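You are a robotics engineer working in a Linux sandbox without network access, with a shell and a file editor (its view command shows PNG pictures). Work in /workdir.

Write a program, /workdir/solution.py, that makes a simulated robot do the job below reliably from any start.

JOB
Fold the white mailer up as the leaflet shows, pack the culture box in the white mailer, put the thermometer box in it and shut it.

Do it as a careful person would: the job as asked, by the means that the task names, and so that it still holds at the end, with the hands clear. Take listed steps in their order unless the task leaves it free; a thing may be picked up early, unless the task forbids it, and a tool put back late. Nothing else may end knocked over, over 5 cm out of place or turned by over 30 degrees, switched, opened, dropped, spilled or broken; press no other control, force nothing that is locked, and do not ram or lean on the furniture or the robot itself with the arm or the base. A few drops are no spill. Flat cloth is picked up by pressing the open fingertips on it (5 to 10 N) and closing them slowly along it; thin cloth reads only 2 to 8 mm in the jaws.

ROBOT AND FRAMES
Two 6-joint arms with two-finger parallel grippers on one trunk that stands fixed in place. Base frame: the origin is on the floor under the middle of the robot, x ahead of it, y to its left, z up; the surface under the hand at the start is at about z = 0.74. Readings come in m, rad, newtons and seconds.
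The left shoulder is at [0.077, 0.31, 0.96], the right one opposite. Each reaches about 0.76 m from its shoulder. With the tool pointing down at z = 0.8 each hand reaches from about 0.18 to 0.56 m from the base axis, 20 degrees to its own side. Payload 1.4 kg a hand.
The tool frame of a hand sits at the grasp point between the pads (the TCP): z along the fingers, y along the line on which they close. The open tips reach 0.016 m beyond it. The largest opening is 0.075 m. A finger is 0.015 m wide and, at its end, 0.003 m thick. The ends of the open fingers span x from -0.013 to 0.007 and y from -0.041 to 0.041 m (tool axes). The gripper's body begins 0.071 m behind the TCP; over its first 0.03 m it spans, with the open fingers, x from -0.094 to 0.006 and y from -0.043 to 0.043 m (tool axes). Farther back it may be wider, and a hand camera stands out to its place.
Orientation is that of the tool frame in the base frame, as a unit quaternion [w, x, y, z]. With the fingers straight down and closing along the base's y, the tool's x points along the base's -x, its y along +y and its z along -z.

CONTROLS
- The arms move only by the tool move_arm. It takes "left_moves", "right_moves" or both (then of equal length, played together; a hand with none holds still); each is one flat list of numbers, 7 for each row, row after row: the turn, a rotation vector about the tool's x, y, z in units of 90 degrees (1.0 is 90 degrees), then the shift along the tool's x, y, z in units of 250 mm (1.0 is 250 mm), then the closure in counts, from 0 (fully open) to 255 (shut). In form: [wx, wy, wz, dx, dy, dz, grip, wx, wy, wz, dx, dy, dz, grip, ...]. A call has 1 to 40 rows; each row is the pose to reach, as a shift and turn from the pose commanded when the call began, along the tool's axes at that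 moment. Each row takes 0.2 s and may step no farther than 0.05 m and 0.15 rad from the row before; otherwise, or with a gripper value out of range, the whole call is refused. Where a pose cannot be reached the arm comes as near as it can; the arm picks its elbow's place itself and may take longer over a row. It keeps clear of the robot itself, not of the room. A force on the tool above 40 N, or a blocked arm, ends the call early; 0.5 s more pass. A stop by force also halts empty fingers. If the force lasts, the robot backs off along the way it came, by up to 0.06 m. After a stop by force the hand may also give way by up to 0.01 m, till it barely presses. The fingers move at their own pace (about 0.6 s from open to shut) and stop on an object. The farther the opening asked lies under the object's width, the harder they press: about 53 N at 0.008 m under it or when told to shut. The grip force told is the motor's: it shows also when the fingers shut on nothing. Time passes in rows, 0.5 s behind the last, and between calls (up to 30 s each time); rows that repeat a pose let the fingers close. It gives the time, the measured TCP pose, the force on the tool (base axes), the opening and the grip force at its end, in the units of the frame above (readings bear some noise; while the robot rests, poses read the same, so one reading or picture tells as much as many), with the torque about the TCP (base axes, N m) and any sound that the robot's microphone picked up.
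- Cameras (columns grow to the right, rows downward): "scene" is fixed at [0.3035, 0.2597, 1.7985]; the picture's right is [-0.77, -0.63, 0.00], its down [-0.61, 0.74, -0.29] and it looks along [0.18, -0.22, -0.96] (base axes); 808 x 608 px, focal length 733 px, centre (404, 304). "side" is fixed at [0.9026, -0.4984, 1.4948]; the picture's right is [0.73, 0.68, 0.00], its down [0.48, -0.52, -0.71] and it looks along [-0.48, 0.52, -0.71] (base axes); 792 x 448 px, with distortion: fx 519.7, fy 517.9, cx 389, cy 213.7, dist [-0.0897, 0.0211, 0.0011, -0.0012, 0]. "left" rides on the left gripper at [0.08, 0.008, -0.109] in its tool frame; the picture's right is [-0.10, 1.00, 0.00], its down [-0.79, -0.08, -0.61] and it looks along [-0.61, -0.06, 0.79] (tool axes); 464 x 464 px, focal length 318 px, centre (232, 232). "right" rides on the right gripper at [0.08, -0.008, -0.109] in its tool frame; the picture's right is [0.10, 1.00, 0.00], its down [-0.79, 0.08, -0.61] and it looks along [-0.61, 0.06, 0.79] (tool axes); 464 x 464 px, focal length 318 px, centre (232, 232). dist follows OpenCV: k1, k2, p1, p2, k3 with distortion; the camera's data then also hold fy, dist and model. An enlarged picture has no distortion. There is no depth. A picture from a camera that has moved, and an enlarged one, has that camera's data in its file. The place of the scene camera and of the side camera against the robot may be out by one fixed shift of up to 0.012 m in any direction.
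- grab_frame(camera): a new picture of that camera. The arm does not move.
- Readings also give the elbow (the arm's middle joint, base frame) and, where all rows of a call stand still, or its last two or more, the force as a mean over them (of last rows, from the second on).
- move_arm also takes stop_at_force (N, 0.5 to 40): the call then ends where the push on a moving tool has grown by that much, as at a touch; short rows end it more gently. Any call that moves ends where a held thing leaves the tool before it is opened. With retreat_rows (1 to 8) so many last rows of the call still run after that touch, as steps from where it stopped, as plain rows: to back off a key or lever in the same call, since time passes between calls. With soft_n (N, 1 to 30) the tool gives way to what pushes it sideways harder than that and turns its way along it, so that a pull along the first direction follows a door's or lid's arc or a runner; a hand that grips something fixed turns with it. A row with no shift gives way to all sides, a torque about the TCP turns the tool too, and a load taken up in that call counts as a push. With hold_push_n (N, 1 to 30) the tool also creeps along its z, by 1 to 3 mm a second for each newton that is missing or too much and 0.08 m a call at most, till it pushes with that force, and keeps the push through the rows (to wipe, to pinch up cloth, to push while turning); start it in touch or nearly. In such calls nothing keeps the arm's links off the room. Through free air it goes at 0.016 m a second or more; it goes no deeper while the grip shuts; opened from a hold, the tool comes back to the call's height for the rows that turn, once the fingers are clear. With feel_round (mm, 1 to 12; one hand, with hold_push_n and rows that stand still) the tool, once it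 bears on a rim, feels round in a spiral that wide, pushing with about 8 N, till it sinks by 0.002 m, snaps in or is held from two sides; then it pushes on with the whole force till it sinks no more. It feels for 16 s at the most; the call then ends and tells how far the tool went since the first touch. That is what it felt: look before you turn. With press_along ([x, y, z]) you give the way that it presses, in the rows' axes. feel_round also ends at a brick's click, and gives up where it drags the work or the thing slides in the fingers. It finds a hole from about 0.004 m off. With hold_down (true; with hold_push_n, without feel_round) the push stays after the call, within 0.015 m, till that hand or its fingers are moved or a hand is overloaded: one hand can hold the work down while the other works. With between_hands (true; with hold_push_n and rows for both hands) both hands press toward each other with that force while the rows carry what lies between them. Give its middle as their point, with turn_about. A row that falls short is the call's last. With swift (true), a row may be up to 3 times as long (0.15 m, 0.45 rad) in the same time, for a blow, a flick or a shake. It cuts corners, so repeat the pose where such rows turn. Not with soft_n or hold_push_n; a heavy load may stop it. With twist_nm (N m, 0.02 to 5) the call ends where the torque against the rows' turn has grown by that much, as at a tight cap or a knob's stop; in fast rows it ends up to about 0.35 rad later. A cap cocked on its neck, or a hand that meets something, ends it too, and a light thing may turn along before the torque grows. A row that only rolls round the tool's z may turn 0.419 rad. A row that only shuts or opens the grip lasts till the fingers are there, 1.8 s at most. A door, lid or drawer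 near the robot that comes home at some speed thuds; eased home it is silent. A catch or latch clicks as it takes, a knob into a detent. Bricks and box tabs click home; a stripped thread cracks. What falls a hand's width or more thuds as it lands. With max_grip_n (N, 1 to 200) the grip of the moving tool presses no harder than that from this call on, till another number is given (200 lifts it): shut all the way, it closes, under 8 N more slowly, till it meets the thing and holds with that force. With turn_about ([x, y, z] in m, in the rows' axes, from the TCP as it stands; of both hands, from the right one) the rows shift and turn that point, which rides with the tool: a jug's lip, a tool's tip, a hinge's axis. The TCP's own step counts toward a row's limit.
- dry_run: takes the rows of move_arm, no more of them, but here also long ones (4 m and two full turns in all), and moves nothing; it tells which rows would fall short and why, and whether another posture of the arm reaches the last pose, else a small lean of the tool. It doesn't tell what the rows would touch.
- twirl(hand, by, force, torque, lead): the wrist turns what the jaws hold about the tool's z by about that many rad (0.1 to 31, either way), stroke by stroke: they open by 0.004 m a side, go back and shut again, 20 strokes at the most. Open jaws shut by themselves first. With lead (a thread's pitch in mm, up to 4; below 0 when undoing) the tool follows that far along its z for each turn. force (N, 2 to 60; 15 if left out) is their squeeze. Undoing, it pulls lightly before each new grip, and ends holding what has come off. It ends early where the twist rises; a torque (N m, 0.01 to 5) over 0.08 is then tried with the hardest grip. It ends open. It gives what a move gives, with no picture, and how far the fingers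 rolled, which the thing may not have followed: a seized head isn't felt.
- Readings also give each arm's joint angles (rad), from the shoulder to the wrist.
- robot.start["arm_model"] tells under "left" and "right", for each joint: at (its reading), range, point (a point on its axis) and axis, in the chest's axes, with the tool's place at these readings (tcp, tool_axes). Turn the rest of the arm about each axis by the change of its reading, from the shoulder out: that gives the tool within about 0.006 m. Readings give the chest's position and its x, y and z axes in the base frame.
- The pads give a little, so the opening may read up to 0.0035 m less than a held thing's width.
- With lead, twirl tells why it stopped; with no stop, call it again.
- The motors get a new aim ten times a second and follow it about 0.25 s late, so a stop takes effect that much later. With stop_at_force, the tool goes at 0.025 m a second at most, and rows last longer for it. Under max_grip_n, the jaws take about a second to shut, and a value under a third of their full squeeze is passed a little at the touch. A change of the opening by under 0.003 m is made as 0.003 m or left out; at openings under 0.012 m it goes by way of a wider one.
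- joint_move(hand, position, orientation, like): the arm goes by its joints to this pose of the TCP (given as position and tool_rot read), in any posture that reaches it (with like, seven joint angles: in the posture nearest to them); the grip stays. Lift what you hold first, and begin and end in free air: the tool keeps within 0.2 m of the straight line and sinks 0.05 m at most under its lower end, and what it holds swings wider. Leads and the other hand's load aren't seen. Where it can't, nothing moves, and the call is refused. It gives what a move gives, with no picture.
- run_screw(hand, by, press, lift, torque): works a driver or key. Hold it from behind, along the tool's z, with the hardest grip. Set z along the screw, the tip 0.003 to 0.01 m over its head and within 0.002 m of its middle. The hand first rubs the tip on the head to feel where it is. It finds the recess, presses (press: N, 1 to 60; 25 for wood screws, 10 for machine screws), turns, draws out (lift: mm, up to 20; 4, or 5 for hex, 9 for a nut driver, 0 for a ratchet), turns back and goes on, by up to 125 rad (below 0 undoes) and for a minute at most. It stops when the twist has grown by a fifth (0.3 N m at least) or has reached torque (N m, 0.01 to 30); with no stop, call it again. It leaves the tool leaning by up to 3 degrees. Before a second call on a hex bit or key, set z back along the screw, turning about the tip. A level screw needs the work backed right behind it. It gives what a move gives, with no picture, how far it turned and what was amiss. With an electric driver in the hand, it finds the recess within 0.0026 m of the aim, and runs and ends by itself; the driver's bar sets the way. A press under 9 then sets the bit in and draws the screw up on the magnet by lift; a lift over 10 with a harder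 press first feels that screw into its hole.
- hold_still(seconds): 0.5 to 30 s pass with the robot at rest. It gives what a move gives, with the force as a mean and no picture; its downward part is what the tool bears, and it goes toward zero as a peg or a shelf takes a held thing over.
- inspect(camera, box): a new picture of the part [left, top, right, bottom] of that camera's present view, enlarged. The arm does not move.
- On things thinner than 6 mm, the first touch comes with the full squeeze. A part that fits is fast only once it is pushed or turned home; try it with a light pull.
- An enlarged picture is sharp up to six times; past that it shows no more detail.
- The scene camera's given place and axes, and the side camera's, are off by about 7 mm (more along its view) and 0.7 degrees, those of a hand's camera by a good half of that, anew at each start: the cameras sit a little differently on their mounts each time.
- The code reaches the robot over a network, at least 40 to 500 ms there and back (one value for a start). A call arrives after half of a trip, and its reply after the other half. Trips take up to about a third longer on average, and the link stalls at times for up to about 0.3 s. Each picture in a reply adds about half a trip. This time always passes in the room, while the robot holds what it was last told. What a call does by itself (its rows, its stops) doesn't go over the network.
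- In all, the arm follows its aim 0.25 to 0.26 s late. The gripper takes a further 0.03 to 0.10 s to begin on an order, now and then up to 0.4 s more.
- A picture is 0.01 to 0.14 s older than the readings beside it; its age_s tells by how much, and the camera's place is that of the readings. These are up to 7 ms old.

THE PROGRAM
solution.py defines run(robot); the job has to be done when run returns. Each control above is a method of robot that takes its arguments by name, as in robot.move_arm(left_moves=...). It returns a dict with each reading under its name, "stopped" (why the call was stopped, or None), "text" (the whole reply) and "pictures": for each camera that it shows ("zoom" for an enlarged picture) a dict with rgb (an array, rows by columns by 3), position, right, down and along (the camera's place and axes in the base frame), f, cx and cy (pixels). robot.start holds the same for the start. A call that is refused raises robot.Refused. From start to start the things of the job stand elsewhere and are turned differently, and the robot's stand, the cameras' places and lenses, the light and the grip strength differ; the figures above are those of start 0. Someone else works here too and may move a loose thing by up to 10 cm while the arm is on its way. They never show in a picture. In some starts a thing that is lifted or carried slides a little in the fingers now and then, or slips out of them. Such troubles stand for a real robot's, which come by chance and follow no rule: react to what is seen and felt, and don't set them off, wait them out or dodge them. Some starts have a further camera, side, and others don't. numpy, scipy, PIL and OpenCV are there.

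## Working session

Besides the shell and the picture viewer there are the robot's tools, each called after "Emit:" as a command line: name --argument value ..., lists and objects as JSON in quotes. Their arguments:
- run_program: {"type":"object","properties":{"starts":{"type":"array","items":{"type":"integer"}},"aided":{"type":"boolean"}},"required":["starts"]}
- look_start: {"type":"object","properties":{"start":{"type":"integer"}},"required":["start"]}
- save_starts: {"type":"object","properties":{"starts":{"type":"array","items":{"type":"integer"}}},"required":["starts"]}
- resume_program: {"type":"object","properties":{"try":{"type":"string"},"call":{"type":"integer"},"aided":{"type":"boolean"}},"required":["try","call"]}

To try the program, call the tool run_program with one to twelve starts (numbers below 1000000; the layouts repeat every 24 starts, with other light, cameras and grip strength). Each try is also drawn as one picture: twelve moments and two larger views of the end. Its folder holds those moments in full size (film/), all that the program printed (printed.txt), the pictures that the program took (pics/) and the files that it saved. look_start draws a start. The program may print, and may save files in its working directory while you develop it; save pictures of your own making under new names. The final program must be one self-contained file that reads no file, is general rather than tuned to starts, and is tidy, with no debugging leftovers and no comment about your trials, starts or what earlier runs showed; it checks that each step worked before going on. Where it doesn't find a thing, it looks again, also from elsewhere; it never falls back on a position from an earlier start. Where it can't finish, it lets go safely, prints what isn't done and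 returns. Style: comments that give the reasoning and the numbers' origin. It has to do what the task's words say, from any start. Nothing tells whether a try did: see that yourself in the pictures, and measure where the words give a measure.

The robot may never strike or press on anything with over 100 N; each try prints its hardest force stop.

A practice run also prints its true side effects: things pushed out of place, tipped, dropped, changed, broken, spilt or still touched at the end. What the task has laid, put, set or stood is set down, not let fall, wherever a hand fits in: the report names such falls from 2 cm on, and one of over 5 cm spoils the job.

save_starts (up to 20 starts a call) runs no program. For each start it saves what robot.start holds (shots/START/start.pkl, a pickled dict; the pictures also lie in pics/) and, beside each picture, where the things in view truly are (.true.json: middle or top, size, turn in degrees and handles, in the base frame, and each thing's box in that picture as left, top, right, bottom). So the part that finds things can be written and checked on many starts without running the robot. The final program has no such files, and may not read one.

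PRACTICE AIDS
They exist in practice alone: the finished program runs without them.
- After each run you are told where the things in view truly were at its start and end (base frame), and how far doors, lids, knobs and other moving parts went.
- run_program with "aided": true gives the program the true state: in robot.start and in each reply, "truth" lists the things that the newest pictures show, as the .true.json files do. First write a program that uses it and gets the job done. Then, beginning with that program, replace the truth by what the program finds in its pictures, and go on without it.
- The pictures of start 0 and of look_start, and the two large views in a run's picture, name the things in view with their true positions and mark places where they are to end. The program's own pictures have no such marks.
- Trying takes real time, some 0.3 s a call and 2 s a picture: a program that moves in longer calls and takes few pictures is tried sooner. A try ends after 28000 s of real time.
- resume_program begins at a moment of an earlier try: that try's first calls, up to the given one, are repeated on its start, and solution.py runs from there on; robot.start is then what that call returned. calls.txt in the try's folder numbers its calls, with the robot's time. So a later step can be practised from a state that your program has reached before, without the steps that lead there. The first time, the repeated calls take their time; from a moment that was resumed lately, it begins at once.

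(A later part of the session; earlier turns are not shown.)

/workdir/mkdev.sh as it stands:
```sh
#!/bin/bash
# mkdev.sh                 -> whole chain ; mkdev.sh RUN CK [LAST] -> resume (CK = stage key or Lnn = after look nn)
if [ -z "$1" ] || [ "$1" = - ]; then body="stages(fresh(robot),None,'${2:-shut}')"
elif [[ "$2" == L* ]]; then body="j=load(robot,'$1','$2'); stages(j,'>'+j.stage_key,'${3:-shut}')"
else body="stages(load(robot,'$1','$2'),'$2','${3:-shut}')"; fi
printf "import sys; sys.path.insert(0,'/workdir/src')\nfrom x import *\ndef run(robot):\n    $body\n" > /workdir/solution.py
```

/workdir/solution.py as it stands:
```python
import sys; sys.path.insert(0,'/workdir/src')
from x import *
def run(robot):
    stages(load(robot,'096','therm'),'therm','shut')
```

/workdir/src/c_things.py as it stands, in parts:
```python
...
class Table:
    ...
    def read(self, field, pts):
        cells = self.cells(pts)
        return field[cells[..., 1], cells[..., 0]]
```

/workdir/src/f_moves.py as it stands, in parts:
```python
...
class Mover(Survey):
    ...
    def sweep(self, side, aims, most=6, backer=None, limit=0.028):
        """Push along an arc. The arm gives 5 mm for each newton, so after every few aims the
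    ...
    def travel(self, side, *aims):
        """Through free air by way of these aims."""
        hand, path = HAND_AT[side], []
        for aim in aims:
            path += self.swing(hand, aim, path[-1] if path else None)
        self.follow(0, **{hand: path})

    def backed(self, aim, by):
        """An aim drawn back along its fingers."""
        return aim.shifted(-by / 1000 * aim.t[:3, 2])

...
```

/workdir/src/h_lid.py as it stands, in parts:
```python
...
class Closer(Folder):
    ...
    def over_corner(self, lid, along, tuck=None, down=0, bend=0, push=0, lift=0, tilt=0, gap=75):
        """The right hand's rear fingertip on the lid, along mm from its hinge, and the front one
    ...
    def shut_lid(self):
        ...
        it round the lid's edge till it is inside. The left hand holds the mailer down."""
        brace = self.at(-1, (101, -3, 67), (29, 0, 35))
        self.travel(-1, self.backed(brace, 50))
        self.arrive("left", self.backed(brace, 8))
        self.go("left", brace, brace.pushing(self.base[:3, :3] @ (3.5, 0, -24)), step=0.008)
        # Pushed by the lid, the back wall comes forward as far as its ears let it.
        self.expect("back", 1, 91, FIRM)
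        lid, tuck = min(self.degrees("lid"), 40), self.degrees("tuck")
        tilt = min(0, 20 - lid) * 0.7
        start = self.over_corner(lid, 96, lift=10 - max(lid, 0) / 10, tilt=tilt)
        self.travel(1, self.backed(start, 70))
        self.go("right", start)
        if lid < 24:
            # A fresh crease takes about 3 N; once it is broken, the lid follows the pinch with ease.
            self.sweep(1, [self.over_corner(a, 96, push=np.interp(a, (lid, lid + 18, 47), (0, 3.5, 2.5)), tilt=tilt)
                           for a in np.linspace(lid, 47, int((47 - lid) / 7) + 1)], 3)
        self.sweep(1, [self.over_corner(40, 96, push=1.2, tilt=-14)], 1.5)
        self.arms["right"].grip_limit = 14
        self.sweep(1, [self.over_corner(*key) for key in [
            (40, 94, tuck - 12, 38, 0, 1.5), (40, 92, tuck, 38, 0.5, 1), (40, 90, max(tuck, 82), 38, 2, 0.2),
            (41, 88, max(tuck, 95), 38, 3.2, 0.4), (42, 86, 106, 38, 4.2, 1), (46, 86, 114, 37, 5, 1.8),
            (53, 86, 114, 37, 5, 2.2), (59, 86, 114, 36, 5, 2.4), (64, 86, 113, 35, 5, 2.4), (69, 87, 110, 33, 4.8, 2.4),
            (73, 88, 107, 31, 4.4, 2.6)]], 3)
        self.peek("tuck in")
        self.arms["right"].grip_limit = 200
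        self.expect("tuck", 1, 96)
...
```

```bash
cd /workdir; grep draw_in runs/098_start252/trace.txt | cut -c1-150 | head -12;  awk '$1>=656' runs/098_start252/trace.txt | grep -v " l\[" | cut -c1-150; awk '$1>=586 && $1<612' runs/096_start249/trace.txt | grep -v " l\[" | cut -c1-150; grep "shut_lid" runs/092_start217/trace.txt | grep -v " l\[" | cut -c1-150
```

```text
516 draw_in278 r[148,-6,47] m[-1,-2,1] p[0,0,0] F[-0,-0,1] w0/35 | 
517 draw_in279 r[112,-1,16] m[1,-1,2] p[0,0,0] F[-0,-1,2] w0/36 | 
518 draw_in279 r[112,1,16] m[1,1,2] p[0,0,0] F[0,-2,1] w0/35 | 
519 draw_in279 r[112,1,16] m[1,1,2] p[0,0,0] F[1,-1,1] w0/35 | 
520 draw_in282 l[-70,-11,91] m[0,-1,-0] p[0,0,0] F[1,2,0] w0/38 | 
521 draw_in283 l[-48,18,29] m[-1,1,1] p[0,0,0] F[-2,-2,1] w0/38 | 
522 draw_in284 l[-46,20,22] m[-1,0,1] p[0,0,-5] F[-1,-3,7] w0/39 | 
523 draw_in285 l[-33,20,22] m[-6,0,1] p[2,-0,-5] F[-4,-1,6] w0/38 | X=384 Y=-8
524 draw_in286 l[-35,21,23] m[-8,2,2] p[0,0,0] F[-1,-2,6] w0/39 | 
540 draw_in278 r[150,-6,47] m[1,-2,1] p[0,0,0] F[1,1,1] w0/40 | 
541 draw_in279 r[113,-2,14] m[2,-2,-0] p[0,0,0] F[1,-2,1] w0/40 | 
542 draw_in279 r[113,-2,14] m[2,-2,-0] p[0,0,0] F[2,-1,2] w0/40 | 
660 shut_lid118 r[25,77,224] m[-2,1,2] p[0,0,0] F[2,-3,-1] w74/0 | 
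661 shut_lid119 r[-3,77,161] m[2,2,1] p[0,0,0] F[0,1,1] w74/0 | 
662 shut_lid122 r[-1,53,157] m[4,-1,-3] p[0,-1,-0] F[-1,5,1] w74/1 | lid=6
663 shut_lid122 r[-2,27,151] m[3,-3,-5] p[-0,-3,-1] F[-0,5,1] w75/1 | back=91 lid=21
664 shut_lid122 r[-2,10,142] m[3,1,-4] p[-0,-3,-1] F[-0,6,1] w75/2 | lid=34
665 shut_lid122 r[-2,3,138] m[3,13,8] p[-0,-3,-1] F[1,6,3] w75/3 | lid=38 tuck=62
666 shut_lid122 r[-1,2,137] m[4,12,7] p[-1,-3,-2] F[1,5,4] w75/3 | 
667 shut_lid122 r[-1,1,136] m[4,11,6] p[-2,-4,-2] F[2,7,4] w75/3 | 
668 shut_lid122 r[-1,1,136] m[4,11,6] p[-2,-4,-3] F[4,5,4] w75/2 | 
669 shut_lid124 r[-1,18,146] m[4,20,8] p[-0,-1,-1] F[4,0,3] w75/3 | lid=26
670 shut_lid124 r[-1,17,146] m[4,19,8] p[-1,-2,-2] F[3,1,3] w75/3 | 
671 shut_lid124 r[-1,17,146] m[4,19,8] p[-1,-2,-2] F[3,-0,4] w75/3 | 
672 shut_lid126 r[-1,14,150] m[4,12,15] p[0,-1,-1] F[1,2,6] w72/8 | lid=24 tuck=70
673 shut_lid126 r[-2,12,149] m[3,11,14] p[-1,-1,-4] F[2,3,8] w72/9 | 
674 shut_lid126 r[-2,19,145] m[3,17,14] p[-1,2,-5] F[3,1,7] w63/8 | lid=21 tuck=96
675 shut_lid126 r[-1,20,140] m[4,21,15] p[-1,3,-6] F[1,2,6] w54/8 | tuck=114
676 shut_lid126 r[-2,5,129] m[3,18,20] p[-1,3,-5] F[1,1,5] w54/13 | lid=34
677 shut_lid126 r[-1,1,117] m[4,22,22] p[-1,4,-5] F[3,-1,8] w51/10 | lid=42 tuck=119
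678 shut_lid126 r[-1,-1,114] m[4,22,24] p[-1,2,-5] F[3,-2,10] w52/12 | lid=44
679 withdraw19 r[-1,-15,101] m[1,1,1] p[0,0,0] F[-0,2,1] w72/1 | lid=39 tuck=68
680 leave184 r[26,-56,152] m[-2,4,6] p[0,0,0] F[-2,2,-1] w72/0 | lid=23
681 leave185 r[242,-42,169] m[2,3,-1] p[0,0,0] F[-1,-2,-1] w74/0 | 
693 shut_lid118 r[26,31,219] m[-1,-1,0] p[0,0,0] F[2,-3,-1] w74/0 | 
694 shut_lid119 r[-4,30,157] m[1,-1,0] p[0,0,0] F[-0,0,0] w74/0 | 
695 shut_lid122 r[-1,10,145] m[4,-1,-2] p[-0,-1,-1] F[-1,3,1] w74/1 | lid=34
696 shut_lid122 r[-2,-10,128] m[3,0,-1] p[-0,-2,-2] F[-1,5,2] w75/1 | lid=49
697 shut_lid122 r[-1,-10,128] m[4,-0,-2] p[-1,-2,-2] F[0,4,1] w75/1 | 
698 shut_lid124 r[-8,2,138] m[-3,4,-0] p[-0,-1,-1] F[0,-2,-0] w75/1 | lid=39
699 shut_lid124 r[-7,2,138] m[-2,3,0] p[0,-1,-0] F[1,-1,-0] w75/1 | 
700 shut_lid126 r[-5,1,136] m[0,-1,1] p[-0,-1,-1] F[-2,3,1] w56/0 | lid=41
701 shut_lid126 r[-3,2,128] m[2,-0,-3] p[-0,2,-3] F[-2,1,3] w47/1 | lid=46 tuck=97
702 shut_lid126 r[-2,-4,121] m[3,-3,-3] p[-0,3,-3] F[-1,-2,2] w38/2 | lid=52 tuck=115
703 shut_lid126 r[-2,-14,107] m[3,-1,-2] p[-0,4,-2] F[-1,-2,2] w38/1 | lid=63
704 shut_lid126 r[-2,-18,97] m[3,3,1] p[-1,4,-2] F[1,-4,4] w39/2 | lid=70
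705 shut_lid126 r[-3,-18,96] m[2,6,5] p[-1,3,-2] F[1,-2,3] w36/3 | tuck=121
706 shut_lid126 r[-3,-17,95] m[2,6,5] p[-1,3,-3] F[1,-2,4] w37/3 | 
707 shut_lid126 r[-4,-19,94] m[1,5,4] p[-2,2,-3] F[1,-2,4] w37/3 | 
708 shut_lid126 r[-4,-19,94] m[1,5,4] p[-2,2,-3] F[0,-2,5] w37/4 | 
709 shut_lid126 r[-4,-20,94] m[1,4,3] p[-2,1,-3] F[0,0,3] w37/4 | lid=71
710 shut_lid135 r[-3,-22,87] m[2,6,-1] p[-0,-1,-3] F[1,-1,1] w75/0 | lid=76 tuck=101
711 shut_lid135 r[-1,-34,73] m[4,5,0] p[0,-1,-3] F[1,3,4] w75/0 | lid=86 tuck=93
712 shut_lid135 r[-0,-37,65] m[5,5,0] p[-0,-2,-4] F[1,2,7] w75/0 | lid=91 tuck=89
713 shut_lid135 r[-1,-37,65] m[4,5,1] p[-1,-2,-5] F[3,2,7] w75/0 | 
714 shut_lid137 r[1,-36,64] m[6,6,-0] p[-0,0,-10] F[2,-1,17] w75/0 | 
715 shut_lid139 r[1,-38,87] m[6,5,-2] p[0,0,0] F[-0,0,-1] w75/0 | 
716 leave184 r[12,-39,128] m[-1,4,3] p[0,0,0] F[-0,-1,-1] w75/0 | 
717 leave185 r[241,-45,169] m[1,-0,-1] p[0,0,0] F[-2,-2,-0] w75/0 | 
590 shut_lid116 r[25,81,222] m[-2,-1,1] p[0,0,0] F[0,-3,-1] w75/0 | 
591 shut_lid117 r[-3,82,157] m[2,-0,-2] p[0,0,0] F[0,-1,0] w75/0 | 
592 shut_lid118 r[-2,56,159] m[3,0,-2] p[0,-1,-0] F[-1,5,1] w75/0 | lid=5
593 shut_lid118 r[-2,28,152] m[3,3,-2] p[-0,-2,-1] F[-0,5,0] w75/2 | lid=21
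594 shut_lid118 r[-3,14,146] m[2,16,9] p[-0,-2,-1] F[3,0,4] w75/2 | lid=29 tuck=56
595 shut_lid118 r[-3,13,146] m[2,15,8] p[-1,-3,-2] F[3,1,5] w75/2 | 
596 shut_lid118 r[-3,13,146] m[2,15,8] p[-1,-3,-2] F[3,1,4] w75/2 | 
597 shut_lid121 r[-3,14,151] m[2,13,16] p[-0,-1,-1] F[-1,3,6] w72/9 | lid=24 tuck=65
598 shut_lid121 r[-3,13,151] m[2,12,16] p[-1,-1,-4] F[1,2,9] w72/9 | 
599 shut_lid121 r[-3,20,145] m[2,18,14] p[-1,2,-5] F[2,2,6] w62/8 | lid=21 tuck=96
600 shut_lid121 r[-3,19,140] m[2,21,16] p[-1,3,-6] F[1,2,4] w54/12 | tuck=112
601 shut_lid121 r[-3,7,125] m[2,20,16] p[-1,3,-5] F[2,-1,9] w53/7 | lid=35 tuck=116
602 shut_lid121 r[-4,-1,118] m[1,20,22] p[-1,2,-4] F[2,-1,10] w53/12 | lid=42
603 shut_lid121 r[-3,-3,115] m[2,21,24] p[-1,2,-4] F[3,-1,10] w53/12 | lid=45
604 withdraw19 r[-4,-15,102] m[-0,2,1] p[0,0,0] F[0,1,1] w73/0 | lid=39 tuck=67
605 leave184 r[23,-59,151] m[-4,2,5] p[0,0,0] F[-2,1,0] w73/1 | lid=23 iL=99
606 leave185 r[242,-43,167] m[2,2,-3] p[0,0,0] F[-1,-2,0] w73/0 | lid=22
645 shut_lid82 r[26,73,225] m[-1,-2,2] p[0,0,0] F[2,-3,-2] w75/0 | 
646 shut_lid83 r[-3,76,160] m[2,1,-0] p[0,0,0] F[-1,1,2] w75/0 | 
647 shut_lid84 r[-2,53,160] m[3,2,-0] p[-0,-1,-0] F[-2,5,1] w75/0 | lid=7
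648 shut_lid84 r[-2,25,152] m[3,2,-1] p[-0,-2,-1] F[-0,4,0] w75/1 | lid=23
649 shut_lid84 r[-3,-2,136] m[2,-1,-2] p[-0,-2,-1] F[2,-0,0] w75/1 | lid=42
650 shut_lid84 r[-3,-2,137] m[2,-1,-1] p[-1,-2,-1] F[3,-1,-1] w75/1 | 
651 shut_lid87 r[-3,1,138] m[2,-0,3] p[-0,-1,-1] F[0,3,2] w54/0 | 
652 shut_lid87 r[-0,2,130] m[5,-0,-1] p[-1,2,-3] F[-2,3,3] w46/1 | lid=45 tuck=96 Y=-13
653 shut_lid87 r[0,-3,120] m[5,-2,-4] p[-1,4,-4] F[-1,0,2] w40/1 | lid=51 tuck=114
654 shut_lid87 r[-1,-10,111] m[4,3,2] p[-1,4,-3] F[-1,-1,2] w39/0 | lid=58 tuck=121
655 shut_lid87 r[-2,-16,97] m[3,4,2] p[-2,5,-3] F[2,-3,5] w39/2 | lid=68 tuck=119
656 shut_lid87 r[-3,-17,95] m[2,7,5] p[-2,4,-3] F[1,-1,4] w37/3 | lid=69 tuck=123
657 shut_lid87 r[-4,-17,95] m[1,6,4] p[-2,2,-3] F[3,-0,4] w37/4 | 
658 shut_lid87 r[-4,-17,94] m[1,6,4] p[-2,1,-2] F[2,-1,5] w37/4 | 
659 shut_lid87 r[-4,-18,95] m[1,6,5] p[-1,1,-2] F[-1,1,3] w37/4 | 
660 shut_lid96 r[-4,-23,88] m[1,5,-1] p[-0,-1,-3] F[2,-1,1] w75/0 | lid=76 tuck=100
661 shut_lid96 r[2,-44,65] m[7,-4,-8] p[0,-1,-3] F[1,2,2] w75/0 | lid=90 tuck=89 feL=91
662 shut_lid96 r[2,-44,63] m[7,-3,-1] p[0,-1,-3] F[2,0,8] w75/0 | 
663 shut_lid96 r[1,-44,63] m[6,-2,-1] p[-1,-1,-4] F[3,0,14] w75/0 | 
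664 shut_lid98 r[2,-45,62] m[7,-3,-2] p[0,0,-10] F[2,-2,20] w75/0 | 
665 shut_lid100 r[-3,-40,92] m[2,2,3] p[0,0,0] F[0,-0,-1] w75/0 | beL=91
```

```bash
cd /workdir && python - <<'EOF'
import sys; sys.path.insert(0,'/tmp')
s=open('/workdir/src/h_lid.py').read()
a=s.index('        tilt = min(0, 20 - lid)'); b=s.index('        self.arms["right"].grip_limit = 14')
s=s[:a]+'''        # From 94 mm up the lid, the tuck's edge is as far off as the fingers open, and would jam between them.
        start = self.over_corner(lid, 106, lift=10 - max(lid, 0) / 10, tilt=min(0, 20 - lid) * 0.7)
        self.travel(1, self.backed(start, 70))
        self.go("right", start)
        self.sweep(1, [self.over_corner(a, 105, push=min(2.4, 0.12 * (a - lid)), tilt=min(0, 20 - a) * 0.7)
                       for a in np.linspace(lid, 40, int((40 - lid) / 8) + 1)], 2)
        self.go("right", self.over_corner(39, 94, push=1, tilt=-16), step=0.008)
'''+s[b:]
open('/workdir/src/h_lid.py','w').write(s)
EOF
./mkdev.sh 098 flaps shut
```

```text
(no output)
```

Emit:
resume_program --try "098_start252" --call 656 --aided true

```text
start 252: the program ran to its end; ended at 1364 s after 33 calls; force stops 0; side effects: none; picture: runs/099_start252/film.png
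truly, at the start (base frame, m): white mailer middle [0.395, 0.006, 0.741], turned -90.0 degrees; culture box middle [0.415, 0.314, 0.749], turned 2.0 degrees; white mailer inside top [0.399, 0.006, 0.743], turned -90.0 degrees; thermometer box middle [0.505, -0.293, 0.749], turned -89.0 degrees; white mailer right front ear middle [0.304, -0.122, 0.741], turned to -0.0 degrees (shut 90.0, open 0.0); white mailer right outer wall middle [0.396, -0.129, 0.741], turned to 0.0 degrees (shut 90.0, open 0.0); white mailer right wall top middle [0.396, -0.164, 0.741], turned to 0.0 degrees (shut 90.0, open 0.0); white mailer right inner wall middle [0.396, -0.198, 0.741], turned to 0.0 degrees (shut 90.0, open 0.0); white mailer front wall middle [0.303, 0.005, 0.741], turned to 0.0 degrees (shut 90.0, open 0.0); white mailer left front ear middle [0.303, 0.133, 0.741], turned to -0.0 degrees (shut 90.0, open 0.0); white mailer right back ear middle [0.487, -0.121, 0.741], turned to 0.0 degrees (shut 90.0, open 0.0); white mailer back wall middle [0.488, 0.006, 0.741], turned to -0.0 degrees (shut 90.0, open 0.0); white mailer left outer wall middle [0.395, 0.141, 0.741], turned to 0.0 degrees (shut 90.0, open 0.0); white mailer left wall top middle [0.395, 0.176, 0.741], turned to 0.0 degrees (shut 90.0, open 0.0); white mailer left inner wall middle [0.394, 0.21, 0.741], turned to 0.0 degrees (shut 90.0, open 0.0); white mailer right lid wing middle [0.581, -0.109, 0.741], turned to 0.0 degrees (shut 90.0, open 0.0)
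truly, at the end (base frame, m): white mailer middle [0.387, -0.013, 0.741], turned -93.0 degrees; culture box middle [0.421, 0.023, 0.752], turned -91.0 degrees; white mailer inside top [0.391, -0.013, 0.743], turned -93.0 degrees; thermometer box middle [0.376, -0.006, 0.752], turned -90.0 degrees
truly, parts that move: white mailer right front ear turns from 90 (shut) to 0 (open) degrees: -0 at the start, -0 to 89.6 on the way, 89.5 at the end; white mailer right outer wall turns from 90 (shut) to 0 (open) degrees: 0 at the start, 0 to 89.7 on the way, 89.6 at the end; white mailer right wall top turns from 90 (shut) to 0 (open) degrees: 0 at the start, 0 to 80.4 on the way, 80.4 at the end; white mailer right inner wall turns from 90 (shut) to 0 (open) degrees: 0 at the start, 0 to 98.9 on the way, 98.8 at the end; white mailer front wall turns from 90 (shut) to 0 (open) degrees: 0 at the start, 0 to 91.2 on the way, 89.2 at the end; white mailer left front ear turns from 90 (shut) to 0 (open) degrees: -0 at the start, -0 to 90.9 on the way, 89.5 at the end; white mailer right back ear turns from 90 (shut) to 0 (open) degrees: 0 at the start, 0 to 89.6 on the way, 89.6 at the end; white mailer back wall turns from 90 (shut) to 0 (open) degrees: -0 at the start, -0 to 91.2 on the way, 91.1 at the end
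pressed r [ -0.  -37.   64.4] miss [5.  4.6 0.2] F [ 1.8 -0.5 14.7] w 74.9 0.1
look 1 c688 | 0.88 moved 1,0,-0.2 lid=91 tuck=90
checkpoint shut call 689 t 1363.5
```

```bash
cd /workdir; grep -v " l\[" runs/099_start252/trace.txt | cut -c1-150
```

```text
660 shut_lid118 r[24,78,235] m[-3,2,2] p[0,0,0] F[2,-3,-2] w74/0 | 
661 shut_lid119 r[-3,77,170] m[2,1,-0] p[0,0,0] F[1,0,1] w74/0 | 
662 shut_lid120 r[-1,50,165] m[4,0,-4] p[0,-1,-0] F[-1,4,1] w74/1 | back=91 lid=6
663 shut_lid120 r[-1,22,159] m[4,2,-2] p[-0,-3,-1] F[-1,5,1] w75/1 | lid=22
664 shut_lid120 r[-2,-8,143] m[3,-0,-2] p[-0,-3,-1] F[2,-1,0] w75/1 | lid=41
665 shut_lid120 r[-3,-9,143] m[2,-2,-1] p[-1,-3,-1] F[3,0,-0] w74/1 | 
666 shut_lid122 r[-6,1,140] m[-1,0,3] p[-0,-1,-1] F[1,-3,0] w74/0 | lid=40
667 shut_lid124 r[-5,1,136] m[0,-1,1] p[0,-1,-1] F[-2,3,2] w54/2 | tuck=69
668 shut_lid124 r[-3,3,129] m[2,0,-2] p[-0,2,-3] F[-1,1,3] w48/0 | lid=45 tuck=97
669 shut_lid124 r[-3,-3,122] m[2,-2,-2] p[-0,3,-3] F[-2,-1,3] w40/1 | lid=51 tuck=114
670 shut_lid124 r[-2,-12,111] m[3,2,2] p[-0,4,-3] F[-1,-2,2] w39/1 | lid=59 tuck=118
671 shut_lid124 r[-2,-15,98] m[3,5,2] p[-1,5,-3] F[0,-2,4] w39/1 | lid=68 tuck=120
672 shut_lid124 r[-3,-17,95] m[2,7,5] p[-1,3,-3] F[1,-2,4] w38/3 | lid=70
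673 shut_lid124 r[-4,-18,95] m[1,5,5] p[-1,2,-3] F[1,-1,4] w38/3 | 
674 shut_lid124 r[-4,-19,93] m[1,5,3] p[-1,2,-3] F[1,-1,4] w38/4 | 
675 shut_lid124 r[-5,-19,94] m[0,5,4] p[-1,1,-3] F[1,-1,5] w38/4 | 
676 shut_lid133 r[-3,-22,87] m[2,6,-1] p[-0,-1,-3] F[1,0,2] w75/0 | lid=76 tuck=101
677 shut_lid133 r[-2,-34,72] m[3,5,-1] p[0,-1,-3] F[-1,3,4] w75/0 | lid=87 tuck=92
678 shut_lid133 r[-1,-37,65] m[4,5,1] p[-0,-2,-4] F[1,1,6] w75/0 | lid=91 tuck=89
679 shut_lid133 r[-1,-37,65] m[4,4,1] p[-1,-2,-4] F[2,3,7] w75/0 | 
680 shut_lid135 r[-0,-37,64] m[5,5,0] p[-0,0,-10] F[2,-1,15] w75/0 | 
681 shut_lid137 r[-1,-40,88] m[4,2,-2] p[0,0,0] F[0,0,-1] w75/0 | 
682 leave184 r[12,-39,126] m[-2,3,1] p[0,0,0] F[-0,-1,-1] w75/0 | 
683 leave185 r[241,-44,168] m[1,1,-2] p[0,0,0] F[-2,-2,0] w75/0 | 
```

```bash
cd /workdir && wc -l src/*.py && cat mkdev.sh && cat build.py
```

```text
   147 src/a_base.py
   133 src/b_model.py
   224 src/c_see.py
   154 src/c_shape.py
   153 src/c_things.py
    85 src/clear.py
   343 src/d_rig.py
    45 src/dev.py
    41 src/dev0.py
   161 src/e_survey.py
   235 src/f_moves.py
   258 src/g_fold.py
   141 src/h_lid.py
    99 src/i_plan.py
   288 src/j_pack.py
   111 src/k_push.py
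    13 src/kin0.py
   156 src/l_job.py
   115 src/plan.py
    10 src/t_blank.py
    22 src/t_cal.py
    32 src/t_cal2.py
    57 src/t_fing.py
     9 src/t_fr.py
    17 src/t_fr2.py
    18 src/t_grip.py
    12 src/t_kin.py
    15 src/t_shape.py
     5 src/t_util.py
   155 src/x.py
  3254 total
#!/bin/bash
# mkdev.sh                 -> whole chain ; mkdev.sh RUN CK [LAST] -> resume (CK = stage key or Lnn = after look nn)
if [ -z "$1" ] || [ "$1" = - ]; then body="stages(fresh(robot),None,'${2:-shut}')"
elif [[ "$2" == L* ]]; then body="j=load(robot,'$1','$2'); stages(j,'>'+j.stage_key,'${3:-shut}')"
else body="stages(load(robot,'$1','$2'),'$2','${3:-shut}')"; fi
printf "import sys; sys.path.insert(0,'/workdir/src')\nfrom x import *\ndef run(robot):\n    $body\n" > /workdir/solution.py
"""python build.py [out]: joins src/ into one file without the development hooks"""
import re,sys
MODS='a_base b_model c_see c_shape c_things d_rig e_survey f_moves g_fold h_lid i_plan j_pack k_push l_job'.split()
parts=[]
for m in MODS:
    s=open(f'/workdir/src/{m}.py').read()
    s=re.sub(r'^from [a-z]_\w+ import \*\n','',s,flags=re.M)
    s=re.sub(r'^ +self\.(rep|trace|peek|trace_box|trace_calibration)\(.*\n','',s,flags=re.M)
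    s=re.sub(r'^ +self\.expected = .*\n','',s,flags=re.M)
    s=s.replace(' or self.fake','')
    s=s.replace('aims[-1].angles, aims[-1].axes = angles, ','aims[-1].axes = ').replace('aim.angles, aim.axes = angles, ','aim.axes = ')
    parts.append(s.strip('\n'))
out='\n\n\n'.join(parts)+'\n'
assert not re.search(r'fake|\.rep\(|trace|peek',out.replace('np.trace','').replace('traced','')),re.findall(r'.*(?:fake|\.rep\(|trace|peek).*',out)
compile(out,'solution.py','exec')
open(sys.argv[1] if sys.argv[1:] else '/workdir/solution.py','w').write(out); print(len(out.splitlines()),'lines')
```

```bash
cd /workdir && ./mkdev.sh && cat solution.py && cp -r src bak/src_099
```

```text
import sys; sys.path.insert(0,'/workdir/src')
from x import *
def run(robot):
    stages(fresh(robot),None,'shut')
```

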